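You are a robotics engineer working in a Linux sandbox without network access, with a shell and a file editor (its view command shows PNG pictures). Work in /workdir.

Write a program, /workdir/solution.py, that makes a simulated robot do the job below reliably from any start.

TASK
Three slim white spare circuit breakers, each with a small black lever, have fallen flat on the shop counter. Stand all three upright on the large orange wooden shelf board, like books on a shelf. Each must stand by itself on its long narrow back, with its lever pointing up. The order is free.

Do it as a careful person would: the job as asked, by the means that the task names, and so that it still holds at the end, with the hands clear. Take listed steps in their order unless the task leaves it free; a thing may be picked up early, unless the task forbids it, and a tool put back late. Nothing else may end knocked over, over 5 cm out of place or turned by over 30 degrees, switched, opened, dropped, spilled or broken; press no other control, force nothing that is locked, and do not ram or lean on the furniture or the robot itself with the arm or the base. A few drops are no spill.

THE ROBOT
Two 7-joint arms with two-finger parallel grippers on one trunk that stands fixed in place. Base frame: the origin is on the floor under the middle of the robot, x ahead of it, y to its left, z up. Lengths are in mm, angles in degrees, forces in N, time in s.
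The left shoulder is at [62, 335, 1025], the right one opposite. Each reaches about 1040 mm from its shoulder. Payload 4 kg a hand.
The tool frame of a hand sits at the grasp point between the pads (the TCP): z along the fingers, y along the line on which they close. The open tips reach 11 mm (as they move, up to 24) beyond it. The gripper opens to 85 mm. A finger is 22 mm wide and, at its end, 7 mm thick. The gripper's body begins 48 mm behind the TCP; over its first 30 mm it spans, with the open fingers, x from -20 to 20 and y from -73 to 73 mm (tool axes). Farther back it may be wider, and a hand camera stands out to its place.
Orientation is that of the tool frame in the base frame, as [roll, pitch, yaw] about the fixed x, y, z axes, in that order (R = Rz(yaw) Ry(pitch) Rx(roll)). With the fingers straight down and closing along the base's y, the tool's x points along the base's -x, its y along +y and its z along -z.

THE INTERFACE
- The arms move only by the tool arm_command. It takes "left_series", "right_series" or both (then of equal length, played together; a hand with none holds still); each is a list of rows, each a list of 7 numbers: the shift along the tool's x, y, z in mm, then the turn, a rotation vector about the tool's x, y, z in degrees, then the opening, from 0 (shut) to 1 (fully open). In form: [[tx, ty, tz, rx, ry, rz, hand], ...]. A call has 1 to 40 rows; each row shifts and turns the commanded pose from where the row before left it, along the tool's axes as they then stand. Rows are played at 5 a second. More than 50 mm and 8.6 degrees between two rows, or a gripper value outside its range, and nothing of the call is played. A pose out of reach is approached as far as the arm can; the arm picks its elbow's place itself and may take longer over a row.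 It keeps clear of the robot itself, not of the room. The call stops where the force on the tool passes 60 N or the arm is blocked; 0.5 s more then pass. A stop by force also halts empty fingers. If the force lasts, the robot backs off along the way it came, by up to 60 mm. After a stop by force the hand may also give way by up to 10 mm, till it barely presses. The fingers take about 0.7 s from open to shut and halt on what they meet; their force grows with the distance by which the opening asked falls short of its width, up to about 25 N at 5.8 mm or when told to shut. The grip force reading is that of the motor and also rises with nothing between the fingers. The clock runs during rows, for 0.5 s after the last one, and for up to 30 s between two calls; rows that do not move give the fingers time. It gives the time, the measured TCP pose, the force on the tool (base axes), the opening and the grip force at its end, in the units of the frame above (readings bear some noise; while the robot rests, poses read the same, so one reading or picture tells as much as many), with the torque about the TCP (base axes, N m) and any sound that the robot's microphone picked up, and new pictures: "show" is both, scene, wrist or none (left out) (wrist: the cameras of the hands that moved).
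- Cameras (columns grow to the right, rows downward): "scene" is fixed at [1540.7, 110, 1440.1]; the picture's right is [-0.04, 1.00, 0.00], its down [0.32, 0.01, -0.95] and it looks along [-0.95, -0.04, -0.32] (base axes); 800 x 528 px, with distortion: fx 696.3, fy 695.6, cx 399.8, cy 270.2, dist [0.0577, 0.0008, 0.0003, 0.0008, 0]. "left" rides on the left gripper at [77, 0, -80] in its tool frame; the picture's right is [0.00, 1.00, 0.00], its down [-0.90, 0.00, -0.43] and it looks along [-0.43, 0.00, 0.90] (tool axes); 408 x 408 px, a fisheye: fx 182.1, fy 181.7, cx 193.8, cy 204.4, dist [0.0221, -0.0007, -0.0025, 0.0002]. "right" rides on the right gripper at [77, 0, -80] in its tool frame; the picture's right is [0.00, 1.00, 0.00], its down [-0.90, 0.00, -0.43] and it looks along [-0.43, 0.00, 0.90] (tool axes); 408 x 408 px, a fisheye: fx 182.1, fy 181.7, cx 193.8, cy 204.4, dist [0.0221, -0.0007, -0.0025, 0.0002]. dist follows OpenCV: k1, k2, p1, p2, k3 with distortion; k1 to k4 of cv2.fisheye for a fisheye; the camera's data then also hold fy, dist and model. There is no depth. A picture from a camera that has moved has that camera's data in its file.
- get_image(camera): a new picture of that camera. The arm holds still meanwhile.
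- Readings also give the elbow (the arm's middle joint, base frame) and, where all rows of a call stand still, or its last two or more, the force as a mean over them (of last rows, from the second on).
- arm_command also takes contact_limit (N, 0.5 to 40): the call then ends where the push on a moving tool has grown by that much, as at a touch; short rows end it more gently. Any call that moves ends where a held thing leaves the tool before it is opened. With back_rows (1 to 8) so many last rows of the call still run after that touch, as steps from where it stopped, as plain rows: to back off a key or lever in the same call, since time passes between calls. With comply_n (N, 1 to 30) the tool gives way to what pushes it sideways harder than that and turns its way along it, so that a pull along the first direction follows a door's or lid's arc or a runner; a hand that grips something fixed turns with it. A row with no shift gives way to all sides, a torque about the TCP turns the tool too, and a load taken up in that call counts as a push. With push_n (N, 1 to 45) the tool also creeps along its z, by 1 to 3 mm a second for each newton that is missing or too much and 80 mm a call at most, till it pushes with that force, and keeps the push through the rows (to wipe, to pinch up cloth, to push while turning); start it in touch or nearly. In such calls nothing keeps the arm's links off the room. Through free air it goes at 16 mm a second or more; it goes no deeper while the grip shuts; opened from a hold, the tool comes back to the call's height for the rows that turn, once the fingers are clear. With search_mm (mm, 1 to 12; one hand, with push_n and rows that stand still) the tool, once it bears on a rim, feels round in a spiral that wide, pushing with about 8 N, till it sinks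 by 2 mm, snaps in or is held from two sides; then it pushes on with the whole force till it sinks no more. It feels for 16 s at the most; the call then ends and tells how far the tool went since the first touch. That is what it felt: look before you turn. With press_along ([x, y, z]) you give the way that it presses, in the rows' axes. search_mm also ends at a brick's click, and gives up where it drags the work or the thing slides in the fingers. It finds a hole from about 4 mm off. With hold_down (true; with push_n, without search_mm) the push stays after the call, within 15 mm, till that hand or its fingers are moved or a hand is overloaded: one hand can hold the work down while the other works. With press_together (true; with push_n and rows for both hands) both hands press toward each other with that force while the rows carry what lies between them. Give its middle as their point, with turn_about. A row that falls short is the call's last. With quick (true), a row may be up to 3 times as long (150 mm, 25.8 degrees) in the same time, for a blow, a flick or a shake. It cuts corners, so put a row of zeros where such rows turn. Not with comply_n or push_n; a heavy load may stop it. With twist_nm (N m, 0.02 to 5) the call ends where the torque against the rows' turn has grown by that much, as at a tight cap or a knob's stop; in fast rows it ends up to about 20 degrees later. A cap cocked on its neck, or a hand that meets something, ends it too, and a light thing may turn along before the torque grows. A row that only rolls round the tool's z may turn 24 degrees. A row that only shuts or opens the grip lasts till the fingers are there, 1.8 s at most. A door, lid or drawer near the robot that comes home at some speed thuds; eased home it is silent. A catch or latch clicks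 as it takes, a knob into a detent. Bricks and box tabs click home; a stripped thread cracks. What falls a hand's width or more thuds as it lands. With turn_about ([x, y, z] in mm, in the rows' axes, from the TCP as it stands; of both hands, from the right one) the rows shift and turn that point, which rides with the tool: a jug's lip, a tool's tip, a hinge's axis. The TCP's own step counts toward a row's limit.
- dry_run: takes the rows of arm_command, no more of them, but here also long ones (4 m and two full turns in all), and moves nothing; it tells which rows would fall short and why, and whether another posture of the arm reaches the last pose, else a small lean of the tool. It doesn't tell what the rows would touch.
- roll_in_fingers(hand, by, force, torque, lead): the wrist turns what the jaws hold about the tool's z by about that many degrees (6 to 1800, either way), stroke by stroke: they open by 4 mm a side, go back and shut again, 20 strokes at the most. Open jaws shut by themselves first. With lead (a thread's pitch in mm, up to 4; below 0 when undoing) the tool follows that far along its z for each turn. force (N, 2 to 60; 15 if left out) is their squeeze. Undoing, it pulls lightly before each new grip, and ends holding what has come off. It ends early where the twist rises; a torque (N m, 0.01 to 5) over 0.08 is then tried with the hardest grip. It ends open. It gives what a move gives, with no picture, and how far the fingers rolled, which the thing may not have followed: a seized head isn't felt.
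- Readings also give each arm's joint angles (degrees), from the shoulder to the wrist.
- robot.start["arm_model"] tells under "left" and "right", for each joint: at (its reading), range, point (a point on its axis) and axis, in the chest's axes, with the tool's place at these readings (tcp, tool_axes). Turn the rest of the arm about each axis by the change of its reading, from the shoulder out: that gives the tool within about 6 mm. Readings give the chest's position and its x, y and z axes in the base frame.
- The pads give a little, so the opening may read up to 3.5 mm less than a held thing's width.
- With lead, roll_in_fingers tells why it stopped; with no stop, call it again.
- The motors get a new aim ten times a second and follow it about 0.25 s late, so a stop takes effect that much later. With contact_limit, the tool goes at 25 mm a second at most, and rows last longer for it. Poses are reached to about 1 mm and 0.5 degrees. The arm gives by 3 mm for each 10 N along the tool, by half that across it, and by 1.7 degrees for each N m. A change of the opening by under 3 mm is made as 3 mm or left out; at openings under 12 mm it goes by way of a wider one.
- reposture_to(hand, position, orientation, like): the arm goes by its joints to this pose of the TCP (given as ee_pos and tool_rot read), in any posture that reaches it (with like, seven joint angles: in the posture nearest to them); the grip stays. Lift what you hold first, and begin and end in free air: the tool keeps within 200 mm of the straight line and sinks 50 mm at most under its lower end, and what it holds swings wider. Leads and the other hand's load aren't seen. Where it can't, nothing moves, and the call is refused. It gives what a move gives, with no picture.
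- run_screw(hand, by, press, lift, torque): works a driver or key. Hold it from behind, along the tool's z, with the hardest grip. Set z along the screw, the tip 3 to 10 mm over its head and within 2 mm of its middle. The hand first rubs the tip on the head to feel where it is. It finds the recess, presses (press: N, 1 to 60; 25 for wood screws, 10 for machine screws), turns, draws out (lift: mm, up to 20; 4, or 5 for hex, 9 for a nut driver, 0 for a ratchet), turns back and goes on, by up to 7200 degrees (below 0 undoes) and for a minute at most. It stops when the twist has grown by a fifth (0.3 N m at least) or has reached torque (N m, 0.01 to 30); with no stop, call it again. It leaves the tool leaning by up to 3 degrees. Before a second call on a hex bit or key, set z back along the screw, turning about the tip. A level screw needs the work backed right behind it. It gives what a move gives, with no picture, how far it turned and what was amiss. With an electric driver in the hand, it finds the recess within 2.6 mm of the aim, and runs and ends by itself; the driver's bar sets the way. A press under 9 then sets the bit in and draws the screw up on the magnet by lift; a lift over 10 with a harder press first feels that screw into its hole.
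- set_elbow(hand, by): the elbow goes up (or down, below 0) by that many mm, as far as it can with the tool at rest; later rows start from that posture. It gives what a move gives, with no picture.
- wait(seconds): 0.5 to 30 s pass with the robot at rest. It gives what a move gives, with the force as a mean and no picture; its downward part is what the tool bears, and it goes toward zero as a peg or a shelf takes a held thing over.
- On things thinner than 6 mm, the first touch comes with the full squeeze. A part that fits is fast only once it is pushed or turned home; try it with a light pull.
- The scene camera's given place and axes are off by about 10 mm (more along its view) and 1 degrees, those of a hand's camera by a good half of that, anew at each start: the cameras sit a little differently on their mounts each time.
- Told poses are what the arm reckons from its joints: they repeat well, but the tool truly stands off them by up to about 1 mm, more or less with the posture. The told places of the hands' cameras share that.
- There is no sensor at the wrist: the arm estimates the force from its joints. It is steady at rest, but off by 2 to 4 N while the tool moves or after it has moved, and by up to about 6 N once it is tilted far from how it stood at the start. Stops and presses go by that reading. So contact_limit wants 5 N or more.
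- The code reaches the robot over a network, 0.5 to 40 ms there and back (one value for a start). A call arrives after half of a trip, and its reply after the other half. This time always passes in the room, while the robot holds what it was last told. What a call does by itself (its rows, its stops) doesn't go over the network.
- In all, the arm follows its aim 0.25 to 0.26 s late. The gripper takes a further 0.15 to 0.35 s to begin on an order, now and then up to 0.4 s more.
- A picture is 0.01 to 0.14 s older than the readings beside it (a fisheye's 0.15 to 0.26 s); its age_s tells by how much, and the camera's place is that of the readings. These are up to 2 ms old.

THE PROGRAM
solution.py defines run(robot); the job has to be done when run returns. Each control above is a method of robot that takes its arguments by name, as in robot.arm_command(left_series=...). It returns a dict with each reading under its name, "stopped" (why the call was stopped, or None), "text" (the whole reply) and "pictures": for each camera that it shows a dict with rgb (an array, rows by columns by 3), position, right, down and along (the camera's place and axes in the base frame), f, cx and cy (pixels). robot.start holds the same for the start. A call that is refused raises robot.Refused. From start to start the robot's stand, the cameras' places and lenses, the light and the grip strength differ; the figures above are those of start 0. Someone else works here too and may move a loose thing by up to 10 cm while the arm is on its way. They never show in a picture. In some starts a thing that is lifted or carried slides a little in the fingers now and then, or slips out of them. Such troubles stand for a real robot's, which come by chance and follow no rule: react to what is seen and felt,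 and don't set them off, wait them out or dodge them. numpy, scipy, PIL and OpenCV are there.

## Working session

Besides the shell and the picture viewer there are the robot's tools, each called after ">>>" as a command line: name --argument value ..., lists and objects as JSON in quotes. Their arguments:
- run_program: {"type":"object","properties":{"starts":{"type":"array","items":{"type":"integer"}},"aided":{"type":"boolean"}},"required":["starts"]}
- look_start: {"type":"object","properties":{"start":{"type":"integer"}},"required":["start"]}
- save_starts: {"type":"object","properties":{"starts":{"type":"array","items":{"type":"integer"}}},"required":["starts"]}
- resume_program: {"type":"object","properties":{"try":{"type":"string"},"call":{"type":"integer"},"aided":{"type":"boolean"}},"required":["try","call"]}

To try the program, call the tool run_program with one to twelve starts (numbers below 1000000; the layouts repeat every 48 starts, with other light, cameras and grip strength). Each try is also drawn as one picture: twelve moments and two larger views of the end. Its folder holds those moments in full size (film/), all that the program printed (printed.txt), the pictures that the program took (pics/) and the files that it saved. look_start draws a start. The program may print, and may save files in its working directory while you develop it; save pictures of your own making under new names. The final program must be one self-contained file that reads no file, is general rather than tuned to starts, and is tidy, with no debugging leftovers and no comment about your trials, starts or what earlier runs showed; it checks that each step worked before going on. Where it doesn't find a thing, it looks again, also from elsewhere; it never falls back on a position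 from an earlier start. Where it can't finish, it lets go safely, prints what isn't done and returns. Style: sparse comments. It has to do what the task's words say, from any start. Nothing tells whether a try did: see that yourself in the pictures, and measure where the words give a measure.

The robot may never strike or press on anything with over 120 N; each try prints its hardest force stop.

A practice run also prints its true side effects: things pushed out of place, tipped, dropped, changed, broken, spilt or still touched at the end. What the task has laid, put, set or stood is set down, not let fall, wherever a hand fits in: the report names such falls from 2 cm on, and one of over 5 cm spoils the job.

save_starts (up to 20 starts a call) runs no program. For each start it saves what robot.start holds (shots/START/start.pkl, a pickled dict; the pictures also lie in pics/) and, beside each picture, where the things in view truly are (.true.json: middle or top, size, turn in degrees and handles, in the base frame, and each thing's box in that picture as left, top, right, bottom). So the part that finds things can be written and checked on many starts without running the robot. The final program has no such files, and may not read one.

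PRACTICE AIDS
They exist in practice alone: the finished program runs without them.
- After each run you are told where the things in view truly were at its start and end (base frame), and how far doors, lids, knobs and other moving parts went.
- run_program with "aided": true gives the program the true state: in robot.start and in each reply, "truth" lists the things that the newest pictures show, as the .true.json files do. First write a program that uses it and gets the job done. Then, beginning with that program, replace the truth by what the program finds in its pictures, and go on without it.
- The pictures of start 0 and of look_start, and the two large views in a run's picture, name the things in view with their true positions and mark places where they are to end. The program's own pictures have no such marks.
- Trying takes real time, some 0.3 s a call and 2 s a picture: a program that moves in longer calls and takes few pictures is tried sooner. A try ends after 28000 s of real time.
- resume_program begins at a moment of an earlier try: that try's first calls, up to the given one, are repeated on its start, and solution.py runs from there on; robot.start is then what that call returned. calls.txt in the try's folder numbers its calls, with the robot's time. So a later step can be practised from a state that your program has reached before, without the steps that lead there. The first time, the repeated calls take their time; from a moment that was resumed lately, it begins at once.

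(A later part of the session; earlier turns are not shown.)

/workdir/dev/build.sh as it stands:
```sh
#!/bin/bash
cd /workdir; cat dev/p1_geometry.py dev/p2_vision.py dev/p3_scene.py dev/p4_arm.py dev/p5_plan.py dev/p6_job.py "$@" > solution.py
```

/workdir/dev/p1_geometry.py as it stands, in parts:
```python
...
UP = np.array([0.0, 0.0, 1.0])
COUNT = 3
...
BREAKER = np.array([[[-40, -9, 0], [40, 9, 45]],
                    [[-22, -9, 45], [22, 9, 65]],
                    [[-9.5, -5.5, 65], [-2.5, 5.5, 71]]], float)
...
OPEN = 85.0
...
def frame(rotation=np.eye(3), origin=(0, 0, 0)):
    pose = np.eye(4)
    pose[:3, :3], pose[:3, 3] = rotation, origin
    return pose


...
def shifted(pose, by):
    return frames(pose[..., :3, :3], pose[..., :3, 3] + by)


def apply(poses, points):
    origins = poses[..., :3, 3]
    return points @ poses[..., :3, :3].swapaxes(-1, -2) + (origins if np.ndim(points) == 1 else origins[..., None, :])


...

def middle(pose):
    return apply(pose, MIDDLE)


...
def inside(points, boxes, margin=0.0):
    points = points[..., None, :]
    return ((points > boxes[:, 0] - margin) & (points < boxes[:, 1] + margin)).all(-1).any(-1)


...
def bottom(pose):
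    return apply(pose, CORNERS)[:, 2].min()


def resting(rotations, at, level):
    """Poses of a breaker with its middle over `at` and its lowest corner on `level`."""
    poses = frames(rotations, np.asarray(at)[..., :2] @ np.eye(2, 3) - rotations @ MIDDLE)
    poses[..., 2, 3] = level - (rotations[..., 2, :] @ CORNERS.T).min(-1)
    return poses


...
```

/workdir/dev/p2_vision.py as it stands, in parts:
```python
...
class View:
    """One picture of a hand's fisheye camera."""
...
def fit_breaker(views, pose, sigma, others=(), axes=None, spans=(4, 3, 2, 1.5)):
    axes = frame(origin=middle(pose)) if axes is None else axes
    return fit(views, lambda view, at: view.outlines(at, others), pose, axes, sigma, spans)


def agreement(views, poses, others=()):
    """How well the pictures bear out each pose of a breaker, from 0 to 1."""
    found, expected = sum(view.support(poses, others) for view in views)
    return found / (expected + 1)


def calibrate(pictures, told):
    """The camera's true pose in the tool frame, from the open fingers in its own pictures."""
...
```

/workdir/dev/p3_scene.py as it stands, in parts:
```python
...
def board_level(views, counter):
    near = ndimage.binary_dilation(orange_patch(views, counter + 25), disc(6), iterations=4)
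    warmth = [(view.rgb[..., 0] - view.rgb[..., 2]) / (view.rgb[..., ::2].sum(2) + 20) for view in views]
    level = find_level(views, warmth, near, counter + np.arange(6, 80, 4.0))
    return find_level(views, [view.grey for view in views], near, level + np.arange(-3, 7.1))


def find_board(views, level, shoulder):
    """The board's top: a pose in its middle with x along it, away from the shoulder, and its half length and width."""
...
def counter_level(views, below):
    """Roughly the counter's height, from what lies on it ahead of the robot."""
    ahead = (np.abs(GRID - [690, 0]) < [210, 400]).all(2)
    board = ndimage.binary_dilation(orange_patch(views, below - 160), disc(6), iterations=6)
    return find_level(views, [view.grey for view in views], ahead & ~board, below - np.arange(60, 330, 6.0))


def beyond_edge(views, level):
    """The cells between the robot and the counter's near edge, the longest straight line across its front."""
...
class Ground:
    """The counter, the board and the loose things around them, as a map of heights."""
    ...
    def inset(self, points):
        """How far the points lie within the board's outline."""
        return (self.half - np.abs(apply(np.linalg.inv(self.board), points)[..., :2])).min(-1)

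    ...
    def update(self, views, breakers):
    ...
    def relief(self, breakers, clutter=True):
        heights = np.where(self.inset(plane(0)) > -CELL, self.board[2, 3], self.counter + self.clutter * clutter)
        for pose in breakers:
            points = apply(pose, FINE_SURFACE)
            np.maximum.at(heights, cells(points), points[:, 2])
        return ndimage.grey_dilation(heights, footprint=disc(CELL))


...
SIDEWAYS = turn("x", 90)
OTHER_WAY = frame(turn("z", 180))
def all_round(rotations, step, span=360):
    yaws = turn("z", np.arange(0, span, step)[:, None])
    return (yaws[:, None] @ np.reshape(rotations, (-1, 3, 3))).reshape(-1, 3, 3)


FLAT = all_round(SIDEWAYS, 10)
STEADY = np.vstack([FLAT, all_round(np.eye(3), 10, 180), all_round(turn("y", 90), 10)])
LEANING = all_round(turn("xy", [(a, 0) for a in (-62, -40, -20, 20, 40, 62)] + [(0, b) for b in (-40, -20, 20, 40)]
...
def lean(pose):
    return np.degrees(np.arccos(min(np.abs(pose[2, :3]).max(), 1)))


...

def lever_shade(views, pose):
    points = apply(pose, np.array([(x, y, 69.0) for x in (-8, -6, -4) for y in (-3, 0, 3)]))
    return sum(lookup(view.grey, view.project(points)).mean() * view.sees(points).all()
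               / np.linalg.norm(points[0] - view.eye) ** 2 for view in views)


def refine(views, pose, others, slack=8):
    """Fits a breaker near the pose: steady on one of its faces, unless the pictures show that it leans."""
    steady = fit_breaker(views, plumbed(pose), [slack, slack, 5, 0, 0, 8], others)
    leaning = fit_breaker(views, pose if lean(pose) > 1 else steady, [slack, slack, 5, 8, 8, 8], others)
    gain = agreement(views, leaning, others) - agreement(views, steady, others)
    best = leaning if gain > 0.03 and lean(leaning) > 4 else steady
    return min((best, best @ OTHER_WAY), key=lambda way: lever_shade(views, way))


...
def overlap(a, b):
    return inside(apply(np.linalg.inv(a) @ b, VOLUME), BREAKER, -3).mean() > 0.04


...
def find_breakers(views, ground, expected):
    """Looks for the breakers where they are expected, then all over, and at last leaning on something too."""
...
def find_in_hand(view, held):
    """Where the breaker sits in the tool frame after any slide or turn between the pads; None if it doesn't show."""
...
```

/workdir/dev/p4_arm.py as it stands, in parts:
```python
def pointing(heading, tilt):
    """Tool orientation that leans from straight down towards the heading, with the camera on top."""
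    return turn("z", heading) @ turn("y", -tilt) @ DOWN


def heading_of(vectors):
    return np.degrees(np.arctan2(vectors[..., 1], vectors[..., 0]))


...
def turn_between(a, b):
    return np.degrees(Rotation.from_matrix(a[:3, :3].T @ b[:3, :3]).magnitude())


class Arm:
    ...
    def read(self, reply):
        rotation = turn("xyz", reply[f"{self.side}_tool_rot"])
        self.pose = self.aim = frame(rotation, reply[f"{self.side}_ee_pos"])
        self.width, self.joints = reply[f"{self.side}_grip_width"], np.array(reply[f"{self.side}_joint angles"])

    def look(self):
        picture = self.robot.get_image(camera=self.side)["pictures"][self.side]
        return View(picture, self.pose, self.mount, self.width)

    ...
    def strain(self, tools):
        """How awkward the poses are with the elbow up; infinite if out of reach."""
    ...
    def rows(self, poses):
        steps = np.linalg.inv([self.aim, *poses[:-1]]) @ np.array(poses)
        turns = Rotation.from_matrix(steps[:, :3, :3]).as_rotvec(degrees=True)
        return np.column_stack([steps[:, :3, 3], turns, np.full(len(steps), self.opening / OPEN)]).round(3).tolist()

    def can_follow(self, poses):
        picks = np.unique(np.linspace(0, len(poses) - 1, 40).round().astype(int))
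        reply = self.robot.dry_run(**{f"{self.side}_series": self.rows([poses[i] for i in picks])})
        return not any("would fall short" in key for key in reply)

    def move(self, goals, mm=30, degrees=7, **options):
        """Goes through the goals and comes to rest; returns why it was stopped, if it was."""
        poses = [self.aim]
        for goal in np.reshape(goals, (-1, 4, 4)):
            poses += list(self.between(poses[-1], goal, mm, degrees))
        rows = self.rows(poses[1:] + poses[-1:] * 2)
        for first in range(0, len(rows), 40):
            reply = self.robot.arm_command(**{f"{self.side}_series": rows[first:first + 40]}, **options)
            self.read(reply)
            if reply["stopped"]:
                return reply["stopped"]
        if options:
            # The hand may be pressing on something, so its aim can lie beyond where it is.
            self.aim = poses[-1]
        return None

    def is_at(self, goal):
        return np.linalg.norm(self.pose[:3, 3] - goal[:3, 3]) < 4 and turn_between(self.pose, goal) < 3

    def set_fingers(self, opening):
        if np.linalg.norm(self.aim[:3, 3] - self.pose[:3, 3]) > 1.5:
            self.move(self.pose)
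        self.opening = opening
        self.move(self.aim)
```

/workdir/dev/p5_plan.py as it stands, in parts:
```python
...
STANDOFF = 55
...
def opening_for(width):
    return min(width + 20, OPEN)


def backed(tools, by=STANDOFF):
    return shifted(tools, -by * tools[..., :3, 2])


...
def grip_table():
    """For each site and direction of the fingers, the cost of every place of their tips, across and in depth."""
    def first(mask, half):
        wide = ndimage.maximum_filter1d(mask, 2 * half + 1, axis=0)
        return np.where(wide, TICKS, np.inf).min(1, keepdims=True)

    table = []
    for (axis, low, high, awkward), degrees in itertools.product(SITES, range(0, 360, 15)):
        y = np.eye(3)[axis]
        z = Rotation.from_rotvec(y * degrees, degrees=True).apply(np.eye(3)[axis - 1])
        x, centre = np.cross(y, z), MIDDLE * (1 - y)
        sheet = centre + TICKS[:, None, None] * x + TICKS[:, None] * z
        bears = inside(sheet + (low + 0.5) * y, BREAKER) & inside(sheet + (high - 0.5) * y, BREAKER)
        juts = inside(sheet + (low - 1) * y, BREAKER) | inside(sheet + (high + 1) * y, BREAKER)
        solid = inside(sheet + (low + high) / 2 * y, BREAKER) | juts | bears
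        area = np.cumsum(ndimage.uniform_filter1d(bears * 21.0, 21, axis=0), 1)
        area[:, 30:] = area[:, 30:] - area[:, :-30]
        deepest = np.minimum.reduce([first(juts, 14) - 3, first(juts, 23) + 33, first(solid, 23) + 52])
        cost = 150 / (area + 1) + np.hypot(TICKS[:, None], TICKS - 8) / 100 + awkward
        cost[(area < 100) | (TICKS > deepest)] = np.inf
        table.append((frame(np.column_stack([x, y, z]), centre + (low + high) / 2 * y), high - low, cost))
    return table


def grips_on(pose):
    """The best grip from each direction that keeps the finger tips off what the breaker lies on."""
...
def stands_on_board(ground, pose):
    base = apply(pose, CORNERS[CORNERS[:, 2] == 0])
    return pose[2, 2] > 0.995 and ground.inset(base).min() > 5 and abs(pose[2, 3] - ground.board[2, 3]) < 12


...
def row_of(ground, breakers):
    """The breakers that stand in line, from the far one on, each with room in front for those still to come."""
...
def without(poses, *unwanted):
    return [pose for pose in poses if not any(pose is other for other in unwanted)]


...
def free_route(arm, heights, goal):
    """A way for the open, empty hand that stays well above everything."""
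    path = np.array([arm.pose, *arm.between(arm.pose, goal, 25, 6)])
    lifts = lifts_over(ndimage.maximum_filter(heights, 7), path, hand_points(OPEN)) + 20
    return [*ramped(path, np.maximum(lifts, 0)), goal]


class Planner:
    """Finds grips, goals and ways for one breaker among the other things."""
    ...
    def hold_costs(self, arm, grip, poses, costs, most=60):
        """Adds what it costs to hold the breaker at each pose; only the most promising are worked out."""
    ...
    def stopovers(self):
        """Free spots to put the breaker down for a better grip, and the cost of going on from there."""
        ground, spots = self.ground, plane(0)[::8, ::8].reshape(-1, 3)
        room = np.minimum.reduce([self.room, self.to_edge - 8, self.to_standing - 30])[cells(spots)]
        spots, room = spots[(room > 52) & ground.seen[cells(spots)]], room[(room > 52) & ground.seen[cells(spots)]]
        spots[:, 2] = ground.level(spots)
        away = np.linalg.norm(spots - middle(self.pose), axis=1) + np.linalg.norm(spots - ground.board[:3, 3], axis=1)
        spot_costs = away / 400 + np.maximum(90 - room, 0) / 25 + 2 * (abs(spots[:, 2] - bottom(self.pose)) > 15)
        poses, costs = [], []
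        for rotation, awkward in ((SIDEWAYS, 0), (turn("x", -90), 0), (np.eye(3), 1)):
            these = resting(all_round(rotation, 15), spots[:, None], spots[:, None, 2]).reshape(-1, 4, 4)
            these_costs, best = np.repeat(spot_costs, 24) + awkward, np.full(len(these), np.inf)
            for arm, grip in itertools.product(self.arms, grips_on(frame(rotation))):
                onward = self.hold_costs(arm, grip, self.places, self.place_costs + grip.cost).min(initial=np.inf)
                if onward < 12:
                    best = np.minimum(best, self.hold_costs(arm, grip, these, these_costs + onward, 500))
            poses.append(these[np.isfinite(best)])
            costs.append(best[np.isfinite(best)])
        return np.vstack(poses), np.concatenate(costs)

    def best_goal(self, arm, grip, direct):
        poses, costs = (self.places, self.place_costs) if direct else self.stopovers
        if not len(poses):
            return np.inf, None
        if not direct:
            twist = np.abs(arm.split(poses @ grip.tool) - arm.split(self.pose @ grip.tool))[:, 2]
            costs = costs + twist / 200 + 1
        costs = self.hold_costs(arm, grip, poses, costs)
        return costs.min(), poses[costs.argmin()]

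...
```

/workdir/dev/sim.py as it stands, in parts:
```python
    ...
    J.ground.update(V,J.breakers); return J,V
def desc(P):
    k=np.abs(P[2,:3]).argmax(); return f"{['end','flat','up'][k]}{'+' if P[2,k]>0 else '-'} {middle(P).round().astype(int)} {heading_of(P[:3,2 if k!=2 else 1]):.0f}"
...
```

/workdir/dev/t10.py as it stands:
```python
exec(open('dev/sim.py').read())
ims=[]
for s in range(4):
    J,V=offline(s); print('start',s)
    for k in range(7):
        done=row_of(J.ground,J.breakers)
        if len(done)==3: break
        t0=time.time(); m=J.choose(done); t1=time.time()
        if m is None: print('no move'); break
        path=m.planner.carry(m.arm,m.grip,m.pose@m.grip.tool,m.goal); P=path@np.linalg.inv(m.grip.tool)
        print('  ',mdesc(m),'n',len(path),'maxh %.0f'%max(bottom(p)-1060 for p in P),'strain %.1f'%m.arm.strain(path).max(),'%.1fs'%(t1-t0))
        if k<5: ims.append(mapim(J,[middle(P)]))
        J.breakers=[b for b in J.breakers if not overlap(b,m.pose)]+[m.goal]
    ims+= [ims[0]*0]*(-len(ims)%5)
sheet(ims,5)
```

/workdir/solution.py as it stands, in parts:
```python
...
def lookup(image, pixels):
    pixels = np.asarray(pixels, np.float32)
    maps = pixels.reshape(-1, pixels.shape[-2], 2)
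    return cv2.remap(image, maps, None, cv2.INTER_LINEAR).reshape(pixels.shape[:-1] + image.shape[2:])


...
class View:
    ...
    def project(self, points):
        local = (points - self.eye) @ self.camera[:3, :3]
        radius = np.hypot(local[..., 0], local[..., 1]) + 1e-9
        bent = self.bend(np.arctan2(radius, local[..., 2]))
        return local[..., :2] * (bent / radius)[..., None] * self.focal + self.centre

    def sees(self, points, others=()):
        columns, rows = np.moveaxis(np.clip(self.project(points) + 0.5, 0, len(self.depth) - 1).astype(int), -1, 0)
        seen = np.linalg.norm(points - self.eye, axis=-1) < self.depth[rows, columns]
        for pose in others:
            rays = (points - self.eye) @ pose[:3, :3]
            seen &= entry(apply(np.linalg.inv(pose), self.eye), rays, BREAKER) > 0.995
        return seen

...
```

View /workdir/view/a.png

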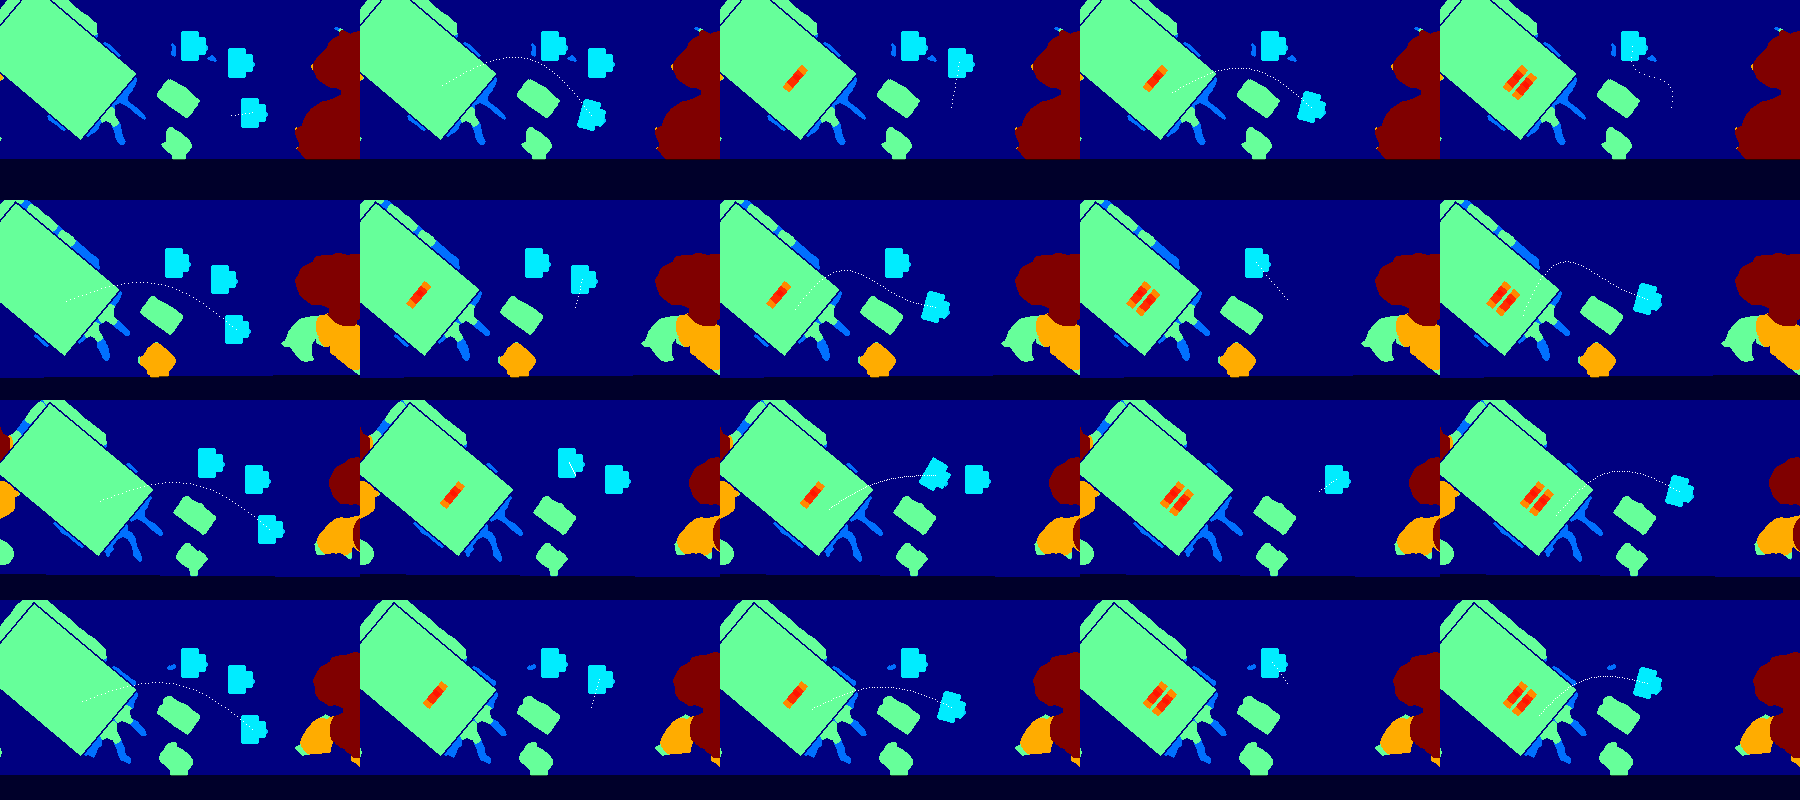

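```bash
cd /workdir && python - <<'E'
p='dev/p5_plan.py'; s=open(p).read()
old=s[s.index("        bears = inside(sheet"):s.index("        area = np.cumsum")]
new='''        bears = inside(sheet + (low + 0.5) * y, BREAKER) & inside(sheet + (high - 0.5) * y, BREAKER)
        juts = inside(sheet + (low - 1) * y, either_way) | inside(sheet + (high + 1) * y, either_way)
        solid = inside(sheet + (low + high) / 2 * y, BREAKER) | juts | bears
'''
s=s.replace(old,new)
s=s.replace('''    table = []
    for (axis''','''    # The fingers keep off the lever whichever end of the nose it is nearer to.
    either_way = np.vstack([BREAKER, BREAKER[2:, ::-1] * [-1, -1, 0] + BREAKER[2:] * UP])
    table = []
    for (axis''')
old=s[s.index("        poses, costs = [], []\n        for rotation, awkward"):s.index("    def best_goal")]
new='''        poses, costs = [], []
        for rotation, awkward in ((SIDEWAYS, 0), (np.eye(3), 1)):
            these = resting(all_round(rotation, 15), spots[:, None], spots[:, None, 2]).reshape(-1, 4, 4)
            these_costs, best = np.repeat(spot_costs, 24) + awkward, np.full(len(these), np.inf)
            onward = [(self.best_goal(arm, grip, True)[0] + grip.cost, arm, grip)
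                      for arm, grip in itertools.product(self.arms, grips_on(frame(rotation)))]
            for cost, arm, grip in sorted(onward, key=lambda option: option[0])[:8]:
                best = np.minimum(best, self.hold_costs(arm, grip, these, these_costs + cost, 500))
            poses += [these[np.isfinite(best)], these[np.isfinite(best)] @ OTHER_WAY]
            costs += [best[np.isfinite(best)]] * 2
        return np.vstack(poses), np.concatenate(costs)

'''
s=s.replace(old,new)
open(p,'w').write(s)

p='dev/p4_arm.py'; s=open(p).read()
s=s.replace('''        reply = self.robot.dry_run(**{f"{self.side}_series": self.rows([poses[i] for i in picks])})
        return not''','''        try:
            reply = self.robot.dry_run(**{f"{self.side}_series": self.rows([poses[i] for i in picks])})
        except self.robot.Refused:
            return False
        return not''')
s=s.replace('''            reply = self.robot.arm_command(**{f"{self.side}_series": rows[first:first + 40]}, **options)
''','''            try:
                reply = self.robot.arm_command(**{f"{self.side}_series": rows[first:first + 40]}, **options)
            except self.robot.Refused as refusal:
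                return f"refused: {refusal}"
''')
open(p,'w').write(s)
E
cat > dev/p6_job.py <<'E'
# Where the hands look from: side, x, y, heading and tilt.
LOOKOUTS = [("left", 560, 430, -35, 30), ("right", 580, -50, 30, 28), ("right", 560, -230, 0, 18)]
MORE_LOOKOUTS = [("left", 560, 200, -20, 25), ("left", 470, 400, 0, 12), ("right", 680, -150, 15, 45),
                 ("right", 560, -400, -15, 25)]
MOST_MOVES = 45


class Mishap(Exception):
    """A step didn't go as planned."""


class Transfer:
    """One arm taking one breaker to its goal."""

    def __init__(self, move, ground):
        self.arm, self.grip, self.goal, self.planner = move.arm, move.grip, move.goal, move.planner
        self.ground = ground

    def breaker(self):
        return self.arm.pose @ np.linalg.inv(self.grip.tool)

    def check_hold(self):
        if abs(self.arm.width - self.grip.width) > 4:
            raise Mishap("the fingers don't hold the breaker as they should")

    def go(self, goals, **pace):
        stopped = self.arm.move(goals, **pace)
        if stopped:
            raise Mishap(stopped)
        self.check_hold()

    def take(self, pose):
        arm, pick = self.arm, pose @ self.grip.tool
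        arm.opening = opening_for(self.grip.width)
        arm.move(backed(pick, STANDOFF - 5))
        arm.move(pick, mm=6, contact_limit=10)
        if not arm.is_at(pick):
            raise Mishap("the hand didn't reach the breaker")
        arm.set_fingers(0)
        self.check_hold()

    def carry(self):
        path = self.planner.carry(self.arm, self.grip, self.arm.pose, self.goal)
        self.go(path[0], mm=8)
        self.go(path, mm=20, degrees=5)

    def check_seat(self):
        held = find_in_hand(self.arm.look(), np.linalg.inv(self.grip.tool))
        if held is not None:
            self.grip = self.grip._replace(tool=np.linalg.inv(held))

    def touch_down(self):
        """Lowers the hand until what it holds bears on something; a stop in mid-air is tried again."""
        arm = self.arm
        for _ in range(4):
            before, pose = arm.pose[2, 3], self.breaker()
            gap = max(bottom(pose) - self.ground.level(middle(pose)), 0)
            stopped = arm.move(shifted(arm.pose, -UP * (gap + 14)), mm=2, contact_limit=6)
            lowered = before - arm.pose[2, 3]
            if arm.width < 4 or lowered < 2 or (stopped and lowered > gap - 6):
                return

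    def stand(self):
        """Stands the breaker at the goal, allowing for any shift between the fingers."""
        self.check_seat()
        for _ in range(3):
            above = shifted(self.goal @ self.grip.tool, 10 * UP)
            if not np.isfinite(self.arm.strain(above)) or above[2, 2] > -0.1:
                raise Mishap("the breaker has turned too far between the fingers")
            level = shifted(self.arm.pose, UP * max(above[2, 3] - self.arm.pose[2, 3], 0))
            self.go([level, above], mm=8, degrees=3)
            self.touch_down()
            self.check_hold()
            self.check_seat()
            if self.breaker()[2, 2] > np.cos(np.radians(5)):
                return

    def deliver(self):
        self.carry()
        if self.goal[2, 2] > 0.9:
            self.stand()
        else:
            self.touch_down()

    def let_go(self):
        self.arm.set_fingers(opening_for(self.grip.width))
        self.arm.move(backed(self.arm.pose), mm=12)

    def perform(self, pose):
        """Returns where the breaker is thought to be afterwards, or None if it couldn't be gripped."""
        try:
            self.take(pose)
        except Mishap:
            self.let_go()
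            return None
        try:
            self.deliver()
        except Mishap:
            self.arm.set_fingers(0)
            if self.arm.width > 4:
                self.touch_down()
        left_at = self.breaker()
        self.let_go()
        return left_at


class Job:
    def __init__(self, robot):
        self.robot = robot
        self.arms = {side: Arm(robot, side) for side in ("right", "left")}
        self.height = self.arms["right"].pose[2, 3] + 35
        self.ground, self.breakers, self.failures = None, [], []

    def travel(self, arm, goal):
        arm.opening = OPEN
        if not arm.is_at(goal):
            arm.move(free_route(arm, self.ground.relief(self.breakers), goal) if self.ground else goal)
        return arm.is_at(goal)

    def look_round(self, thorough):
        looks = []
        for side, x, y, heading, tilt in MORE_LOOKOUTS * thorough + LOOKOUTS:
            arm = self.arms[side]
            self.travel(arm, frame(pointing(heading, tilt), [x, y, self.height]))
            looks.append((arm, arm.look()))
        return looks

    def get_bearings(self):
        """Calibrates the cameras and finds the counter, the board and the breakers."""
        for thorough in (False, True):
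            looks = self.look_round(thorough)
            for side, arm in self.arms.items():
                pictures = [view.picture for owner, view in looks if owner is arm]
                arm.mount = calibrate(pictures + [self.robot.start["pictures"][side]], arm.mount)
            views = [View(view.picture, view.tool, arm.mount, OPEN) for arm, view in looks]
            counter = counter_level(views, self.height - 35)
            board = find_board(views, board_level(views, counter), self.arms["right"].shoulder)
            if board:
                self.ground = Ground(counter, beyond_edge(views, counter), *board)
                self.breakers = find_breakers(views, self.ground, [])
                lying = [bottom(pose) for pose in self.breakers if self.ground.inset(middle(pose)) < 0]
                self.ground.counter = np.median(lying) if lying else counter
                self.ground.update(views, self.breakers)
            if len(self.breakers) == COUNT:
                return

    def survey(self):
        ground = self.ground
        for thorough in (False, True):
            views = [view for _, view in self.look_round(thorough)]
            board = find_board(views, ground.board[2, 3], self.arms["right"].shoulder)
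            if board and np.abs(board[1] - ground.half).max() < 8:
                ground.board = board[0]
            self.breakers = find_breakers(views, ground, self.breakers)
            if len(self.breakers) == COUNT:
                break
        ground.update(views, self.breakers)

    def standing(self):
        return [pose for pose in self.breakers if stands_on_board(self.ground, pose)]

    def settled(self, pose):
        """The pose moved onto the level that it evidently rests on."""
        gap = bottom(pose) - self.ground.level(middle(pose))
        return shifted(pose, -UP * gap) if gap < 6 else pose

    def penalty(self, move):
        return sum(4 for failed in self.failures if failed.arm is move.arm and failed.grip.name == move.grip.name
                   and overlap(failed.pose, move.pose))

    def feasible(self, move):
        arm, pick = move.arm, move.pose @ move.grip.tool
        way_there = free_route(arm, self.ground.relief(self.breakers), backed(pick))
        way_on = move.planner.carry(arm, move.grip, pick, move.goal)
        return arm.can_follow([*way_there[1::2], backed(pick), pick, *way_on[::3], move.goal @ move.grip.tool])

    def choose(self, done):
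        """The next move: straight to the row if a grip allows it, else to a spot from where one does."""
        planners = [Planner(self.ground, list(self.arms.values()), self.settled(pose), without(self.breakers, pose),
                            done) for pose in without(self.breakers, *done)]
        moves = []
        for direct in (True, False):
            for planner in planners:
                urgency = 4 * (self.ground.inset(middle(planner.pose)) > -30)
                moves += [move._replace(cost=move.cost + self.penalty(move) + 4 - urgency)
                          for move in planner.moves(direct)]
            moves.sort(key=lambda move: move.cost)
            for move in moves[:25]:
                if direct and move.cost > 9:
                    break
                if self.feasible(move):
                    return move
        return None

    def aim(self, move, others):
        """Hovers before the breaker and looks at it closely; None if it isn't as the move expects."""
        if not self.travel(move.arm, backed(move.pose @ move.grip.tool)):
            return None
        view, tilt = move.arm.look(), 4 * (lean(move.pose) > 1)
        pose = fit_breaker([view], move.pose, [8, 8, 5, tilt, tilt, 6], others, spans=(7, 5, 3, 2, 1.5))
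        if agreement([view], pose, others) < 0.45 or turn_between(pose, move.pose) > 12:
            return None
        if not tilt and self.ground.inset(middle(pose)) < 0 and abs(bottom(pose) - self.ground.counter) < 6:
            self.ground.counter += 0.5 * (bottom(pose) - self.ground.counter)
        return pose

    def perform(self, move):
        others = [pose for pose in self.breakers if not overlap(pose, move.pose)]
        pose = self.aim(move, others)
        left_at = None if pose is None else Transfer(move, self.ground).perform(pose)
        if left_at is None:
            self.failures.append(move)
        else:
            self.breakers = others + [left_at]

    def work(self):
        """First aims at a neat row; failing that, any breaker that stands on the board is left there."""
        self.get_bearings()
        neat = True
        for count in range(MOST_MOVES if self.ground else 0):
            done = row_of(self.ground, self.breakers) if neat else self.standing()
            if len(done) == COUNT:
                return
            move = self.choose(done)
            if move:
                self.perform(move)
            elif not neat:
                return
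            neat = neat and move is not None and count < MOST_MOVES // 2
            self.survey()


def run(robot):
    job = Job(robot)
    job.work()
    if job.ground is None:
        print("Not done: the shelf board wasn't found, so no breaker was moved.")
    elif len(job.standing()) < COUNT:
        print(f"Not done: only {len(job.standing())} of {COUNT} breakers stand on the board"
              f" ({len(job.breakers)} are in sight).")
    else:
        print("All three breakers stand on the board.")
E
cat > dev/debug.py <<'E'


import pickle, time
LOG = []
def _desc(P):
    k = np.abs(P[2, :3]).argmax()
    return f"{['end','flat','up'][k]}{'+' if P[2,k]>0 else '-'} {middle(P).round(1).tolist()} h{heading_of(P[:3,2 if k!=2 else 1]):.0f} lean{lean(P):.0f} b{bottom(P):.1f}"
def _tilt(P): return np.degrees(np.arccos(np.clip(-P[2, 2], -1, 1)))
def _log(*a):
    with open('log.txt', 'a') as f: print(*a, file=f)
_last = {}
def _wrap(cls, name, after):
    orig = getattr(cls, name)
    def w(self, *a, **k):
        t = time.process_time()
        try:
            r = orig(self, *a, **k)
        except Mishap as e:
            if name in ('take', 'deliver'): _log('  MISHAP', name, str(e)[:120])
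            raise
        after(self, r, time.process_time() - t, *a, **k)
        return r
    setattr(cls, name, w)
def _truth():
    return [t for t in _last.get('truth', []) if 'breaker' in t['name']]
def _tr(t): return f"{t['centre']} y{t['yaw']} t{t['tilt']} {t['foot_top_z']}"
def _near(P):
    T = _truth()
    if not T: return ''
    c = apply(P, np.array([0, 0, 36.])); t = min(T, key=lambda t: np.linalg.norm(t['centre'] - c))
    return f"err {(c - t['centre']).round(1).tolist()} true t{t['tilt']} y{t['yaw']}"
def _read(self, r, dt, reply): _last['clock'] = reply['clock']; _last['F'] = reply[f'{self.side}_force']
_wrap(Arm, 'read', _read)
def _mv(self, r, dt, goals, *a, **k):
    G = np.reshape(goals, (-1, 4, 4))[-1]
    _log(f"    {_last['clock']:.0f} {self.side[0]} {self.pose[:3,3].round().astype(int).tolist()} t{_tilt(self.pose):.0f} e{np.linalg.norm(G[:3,3]-self.pose[:3,3]):.1f}/{turn_between(G,self.pose):.1f} w{self.width} q{self.joints.round().astype(int).tolist()} F{_last['F']}",
         (r or '').replace('the force on the tool changed by as much as was asked; the commanded pose now lies on the row', 'touch')[:90])
_wrap(Arm, 'move', _mv)
def _look(self):
    r = self.robot.get_image(camera=self.side); pic = r['pictures'][self.side]
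    if 'truth' in r:
        _last['truth'] = r['truth']; _last.setdefault('seen', []).extend(t for t in r['truth'] if 'breaker' in t['name'])
    LOG.append(dict(side=self.side, pic=pic, tool=self.pose, mount=self.mount, width=self.width, truth=r.get('truth'), clock=_last['clock']))
    return View(pic, self.pose, self.mount, self.width)
Arm.look = _look
def _sv(self, r, dt):
    g = self.ground
    _last['truth'] = list({tuple(t['centre']): t for t in _last.pop('seen', [])}.values())
    if g: 
        _log(f"SURVEY #{len(LOG)} {dt:.0f}s counter {g.counter:.1f} board {g.board[:3,3].round(1).tolist()} {heading_of(g.board[:3,0]):.1f} {g.half.round()}")
        LOG[-1].update(ground=(g.counter, g.board, g.half), breakers=list(self.breakers))
    for P in self.breakers: _log('  B', _desc(P), _near(P))
_wrap(Job, 'survey', _sv); _wrap(Job, 'get_bearings', _sv)
def _lr(self, r, dt, th):
    if th: _log('  THOROUGH')
_wrap(Job, 'look_round', _lr)
def _ch(self, m, dt, done):
    if m is None: return _log('NO MOVE')
    a, b = m.pose @ m.grip.tool, m.goal @ m.grip.tool
    _log(f"MOVE {dt:.0f}s done{len(done)} c{m.cost:.1f} {m.arm.side} w{m.grip.width} q{m.grip.cost:.1f} tilt {_tilt(a):.0f}>{_tilt(b):.0f} cam {a[2,0]:.1f}>{b[2,0]:.1f} | {_desc(m.pose)} > {_desc(m.goal)}")
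_wrap(Job, 'choose', _ch)
def _aim(self, P, dt, m, others):
    _last.pop('seen', None)
    _log(f'  AIM #{len(LOG)}', 'none ' + str([_tr(t) for t in _truth()]) if P is None else _desc(P) + ' ' + _near(P))
_wrap(Job, 'aim', _aim)
def _seat(self, r, dt):
    _last.pop('seen', None)
    _log(f'  SEAT #{len(LOG)}', _desc(self.breaker()), _near(self.breaker()))
_wrap(Transfer, 'check_seat', _seat)
for _n in ('take', 'deliver'): _wrap(Transfer, _n, lambda *a, **k: None)
_run = run
def run(robot):
    try:
        _run(robot)
    finally:
        pickle.dump(LOG, open('log.pkl', 'wb'))
E
dev/build.sh; sed -i 's/^def desc(P):/def angle(a,b): return np.degrees(np.arccos(np.clip(unit(a)@unit(b),-1,1)))\ndef desc(P):/' dev/sim.py; time python dev/t10.py
```

```text
start 0
   9.6 right w65 q1.6 tilt 15>15 cam 0.3>0.3 | flat+ [ 650 -280 1069] -90 > flat+ [ 642 -216 1069] -105 n 7 maxh 18 strain 0.0 6.5s
   5.4 right w44 q1.3 tilt 30>60 cam -0.5>0.9 | flat+ [ 642 -216 1069] -105 > up+ [ 752  252 1122] -130 n 52 maxh 50 strain 0.7 0.6s
   9.5 right w65 q1.4 tilt 60>60 cam 0.9>0.9 | flat+ [ 800 -240 1069] -90 > flat+ [ 666 -216 1069] -105 n 12 maxh 18 strain 0.0 3.2s
   5.3 right w44 q1.3 tilt 30>60 cam -0.5>0.9 | flat+ [ 666 -216 1069] -105 > up+ [ 729  225 1122] -130 n 52 maxh 53 strain 0.5 0.5s
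   10.9 right w45 q2.6 tilt 45>45 cam 0.7>0.7 | flat+ [ 850 -100 1069] -90 > flat+ [ 666 -216 1069] -105 n 18 maxh 31 strain 0.0 1.6s
   5.3 right w44 q1.3 tilt 30>60 cam -0.5>0.9 | flat+ [ 666 -216 1069] -105 > up+ [ 706  197 1122] -130 n 52 maxh 50 strain 0.7 0.3s
start 1
   5.8 right w44 q1.3 tilt 30>60 cam -0.5>0.9 | flat+ [ 600 -230 1069] -90 > up+ [ 704  302 1122] -130 n 48 maxh 50 strain 0.2 0.6s
   9.5 right w65 q1.4 tilt 60>60 cam 0.9>0.9 | flat+ [ 750 -190 1069] -90 > flat+ [ 666 -168 1069] -105 n 9 maxh 18 strain 0.0 3.4s
   5.4 right w44 q1.3 tilt 30>60 cam -0.5>0.9 | flat+ [ 666 -168 1069] -105 > up+ [ 680  275 1122] -130 n 52 maxh 54 strain 0.1 0.5s
   10.8 right w45 q2.6 tilt 45>45 cam 0.7>0.7 | flat+ [ 800  -50 1069] -90 > flat+ [ 738  -96 1069] -105 n 8 maxh 18 strain 0.0 1.7s
   5.8 right w44 q1.3 tilt 45>45 cam -0.7>0.7 | flat+ [ 738  -96 1069] -105 > up+ [ 657  247 1122] -130 n 51 maxh 51 strain 0.6 0.3s
start 2
   6.8 right w44 q1.1 tilt 15>75 cam -0.3>1.0 | flat+ [ 600 -330 1069] -90 > up+ [ 703  201 1122] -130 n 51 maxh 50 strain 1.2 0.6s
   9.3 right w65 q1.4 tilt 60>60 cam 0.9>0.9 | flat+ [ 750 -290 1069] -90 > flat+ [ 690 -264 1069] -105 n 9 maxh 18 strain 0.0 3.3s
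   5.4 right w44 q1.3 tilt 45>45 cam -0.7>0.7 | flat+ [ 690 -264 1069] -105 > up+ [ 680  174 1122] -130 n 51 maxh 50 strain 0.0 0.4s
   10.4 right w45 q2.6 tilt 45>45 cam 0.7>0.7 | flat+ [ 800 -150 1069] -90 > flat+ [ 762 -168 1069] -120 n 14 maxh 20 strain 0.0 1.6s
   5.5 right w44 q1.3 tilt 45>45 cam -0.7>0.7 | flat+ [ 762 -168 1069] -120 > up+ [ 658  146 1122] -130 n 56 maxh 52 strain 0.2 0.3s
start 3
   6.6 right w44 q1.1 tilt 15>75 cam -0.3>1.0 | flat+ [ 600 -280 1069] -90 > up+ [ 703  253 1122] -130 n 51 maxh 50 strain 1.2 0.6s
   9.4 right w65 q1.4 tilt 60>60 cam 0.9>0.9 | flat+ [ 750 -240 1069] -90 > flat+ [ 666 -216 1069] -105 n 9 maxh 18 strain 0.0 3.3s
   5.3 right w44 q1.3 tilt 30>60 cam -0.5>0.9 | flat+ [ 666 -216 1069] -105 > up+ [ 680  225 1122] -130 n 52 maxh 51 strain 0.0 0.4s
   10.5 right w45 q2.6 tilt 45>45 cam 0.7>0.7 | flat+ [ 800 -100 1069] -90 > flat+ [ 786 -144 1069] -120 n 14 maxh 20 strain 0.0 1.7s
   5.5 right w44 q1.3 tilt 45>45 cam -0.7>0.7 | flat+ [ 786 -144 1069] -120 > up+ [ 657  197 1122] -130 n 56 maxh 50 strain 0.3 0.3s
real	0m43.259s
user	0m41.255s
sys	0m1.078s
```

```bash
cd /workdir && python - <<'E'
p='dev/p5_plan.py'; s=open(p).read()
s=s.replace('''    # The fingers keep off the lever whichever end of the nose it is nearer to.
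    either_way = np.vstack([BREAKER, BREAKER[2:, ::-1] * [-1, -1, 0] + BREAKER[2:] * UP])
''','').replace('either_way','BREAKER')
open(p,'w').write(s)
p='dev/p3_scene.py'; s=open(p).read()
old=s[s.index("def lever_shade"):s.index("def refine")]
new='''def right_way_round(views, pose, doubt=1.0):
    """The pose, turned end for end if the black lever shows at the other end of the nose."""
    def shade(way):
        points = apply(way, np.array([(x, y, 69.0) for x in (-8, -6, -4) for y in (-3, 0, 3)]))
        return sum(lookup(view.grey, view.project(points)).mean() / np.linalg.norm(points[0] - view.eye) ** 2
                   for view in views if view.sees(apply(pose, np.array([[-8, 0, 69.0], [8, 0, 69.0]]))).all())

    return pose @ OTHER_WAY if shade(pose @ OTHER_WAY) < doubt * shade(pose) else pose


'''
s=s.replace(old,new)
s=s.replace('''    best = leaning if gain > 0.03 and lean(leaning) > 4 else steady
    return min((best, best @ OTHER_WAY), key=lambda way: lever_shade(views, way))
''','''    return right_way_round(views, leaning if gain > 0.03 and lean(leaning) > 4 else steady)
''')
s=s.replace("FLAT = all_round(SIDEWAYS, 10)\nSTEADY = np.vstack([FLAT, ","STEADY = np.vstack([all_round(SIDEWAYS, 10), ")
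open(p,'w').write(s)
p='dev/p1_geometry.py'; s=open(p).read()
old=s[s.index("def angle"):s.index("def middle")]
s=s.replace(old,'')
open(p,'w').write(s)
p='dev/p6_job.py'; s=open(p).read()
s=s.replace('''            self.ground.counter += 0.5 * (bottom(pose) - self.ground.counter)
        return pose
''','''            self.ground.counter += 0.5 * (bottom(pose) - self.ground.counter)
        return right_way_round([view], pose, doubt=0.7)
''')
old=s[s.index("    def perform(self, move):\n        others"):s.index("    def work")]
new='''    def perform(self, move):
        others = [pose for pose in self.breakers if not overlap(pose, move.pose)]
        pose = self.aim(move, others)
        if pose is not None and turn_between(pose, move.pose) > 90:
            self.breakers = others + [pose]
            return
        left_at = None if pose is None else Transfer(move, self.ground).perform(pose)
        if left_at is None:
            self.failures.append(move)
        else:
            self.breakers = others + [left_at]
        self.survey()

'''
s=s.replace(old,new)
old=s[s.index("            if move:\n                self.perform"):s.index("def run(robot)")]
new='''            if move:
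                self.perform(move)
            elif neat:
                self.survey()
            else:
                return
            neat = neat and move is not None and count < MOST_MOVES // 2


'''
s=s.replace(old,new)
open(p,'w').write(s)
E
dev/build.sh dev/debug.py; python -c "import ast;ast.parse(open('solution.py').read())"; python -m pyflakes solution.py 2>&1 | head
```

```text
python3.13: No module named pyflakes
```

>>> run_program --starts '[0,3]' --aided true

```text
start 0: the program ran to its end; ended at 757 s after 219 calls; force stops 0; side effects: none; picture: runs/009_start0/film.png
truly, at the start (base frame, mm): spare breaker middle [850.0, -106.0, 1069.0], turned -90.0 degrees; veneered shelf board middle [798.0, 305.0, 1084.0], turned -130.0 degrees; spare breaker middle [800.0, -246.0, 1069.0], turned -90.0 degrees; spare breaker middle [650.0, -286.0, 1069.0], turned -90.0 degrees; drill bit middle [598.0, 123.0, 1063.0], turned -160.0 degrees; screw case middle [564.0, -47.0, 1074.0], turned -130.0 degrees; drill bit middle [661.0, 75.0, 1063.0], turned -130.0 degrees; bit pack middle [693.0, -56.0, 1065.0], turned -125.0 degrees
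truly, at the end (base frame, mm): spare breaker middle [752.0, 251.0, 1128.0], turned 50.0 degrees; veneered shelf board middle [798.0, 305.0, 1084.0], turned -130.0 degrees; spare breaker middle [764.0, 266.0, 1128.0], turned 50.0 degrees; spare breaker middle [774.0, 280.0, 1128.0], turned 50.0 degrees; screw bag middle [589.0, 532.0, 1080.0], turned -125.0 degrees; wall plug bag middle [733.0, 535.0, 1107.0], turned -130.0 degrees; screw case middle [564.0, -47.0, 1074.0], turned -130.0 degrees; bit pack middle [693.0, -56.0, 1065.0], turned -125.0 degrees; first bar clamp release middle [676.0, 652.0, 1072.0], slid to -0.0 (shut 0.0, open 5.0); plywood offcut middle [796.0, 317.0, 1068.0], turned -132.0 degrees; first bar clamp jaw middle [663.0, 691.0, 1072.0], slid to 0.0 (shut -44.0, open 130.0); wire coil middle [595.0, -525.0, 1085.0], turned -70.0 degrees; drill bit middle [598.0, 123.0, 1063.0], turned -160.0 degrees; bar clamp middle [664.0, 651.0, 1072.0], turned -152.0 degrees; drill bit middle [661.0, 75.0, 1063.0], turned -130.0 degrees; first bar clamp trigger middle [661.0, 745.0, 1072.0], turned to -0.0 degrees (shut 0.0, open 20.0)
truly, parts that move: first bar clamp release slides from 0 (shut) to 5 (open) mm: -0 at the start, -0 to -0 on the way, -0 at the end; first bar clamp jaw slides from -44 (shut) to 130 (open) mm: 0 at the start, 0 to 0 on the way, 0 at the end; first bar clamp trigger turns from 0 (shut) to 20 (open) degrees: -0 at the start, -0 to -0 on the way, -0 at the end
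Not done: only 0 of 3 breakers stand on the board (0 are in sight).

start 3: the program ran to its end; ended at 713 s after 204 calls; force stops 0; side effects: none; picture: runs/009_start3/film.png
truly, at the start (base frame, mm): spare breaker middle [800.0, -106.0, 1069.0], turned -90.0 degrees; veneered shelf board middle [748.0, 305.0, 1084.0], turned -130.0 degrees; spare breaker middle [750.0, -246.0, 1069.0], turned -90.0 degrees; spare breaker middle [600.0, -286.0, 1069.0], turned -90.0 degrees; drill bit middle [548.0, 123.0, 1063.0], turned -160.0 degrees; screw case middle [514.0, -47.0, 1074.0], turned -130.0 degrees; drill bit middle [611.0, 75.0, 1063.0], turned -130.0 degrees; bit pack middle [643.0, -56.0, 1065.0], turned -125.0 degrees; wire coil middle [545.0, -525.0, 1085.0], turned -70.0 degrees
truly, at the end (base frame, mm): spare breaker middle [701.0, 255.0, 1128.0], turned 50.0 degrees; veneered shelf board middle [748.0, 305.0, 1084.0], turned -130.0 degrees; spare breaker middle [714.0, 269.0, 1128.0], turned 50.0 degrees; spare breaker middle [725.0, 283.0, 1128.0], turned 50.0 degrees; screw bag middle [539.0, 532.0, 1080.0], turned -125.0 degrees; wall plug bag middle [683.0, 535.0, 1107.0], turned -130.0 degrees; screw case middle [514.0, -47.0, 1074.0], turned -130.0 degrees; bit pack middle [643.0, -56.0, 1065.0], turned -125.0 degrees; first bar clamp release middle [626.0, 653.0, 1072.0], slid to -0.0 (shut 0.0, open 5.0); first bar clamp jaw middle [613.0, 691.0, 1072.0], slid to 0.0 (shut -44.0, open 130.0); wire coil middle [545.0, -525.0, 1085.0], turned -70.0 degrees; bar clamp middle [614.0, 651.0, 1072.0], turned -152.0 degrees; drill bit middle [548.0, 123.0, 1063.0], turned -160.0 degrees; drill bit middle [611.0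, 75.0, 1063.0], turned -130.0 degrees; carpenter pencil middle [500.0, 735.0, 1063.0], turned -102.0 degrees; tool belt middle [864.0, 604.0, 1122.0], turned -132.0 degrees
truly, parts that move: first bar clamp release slides from 0 (shut) to 5 (open) mm: -0 at the start, -0 to -0 on the way, -0 at the end; first bar clamp jaw slides from -44 (shut) to 130 (open) mm: 0 at the start, 0 to 0 on the way, 0 at the end; first bar clamp trigger turns from 0 (shut) to 20 (open) degrees: -0 at the start, -0 to -0 on the way, -0 at the end
Not done: only 0 of 3 breakers stand on the board (0 are in sight).
```

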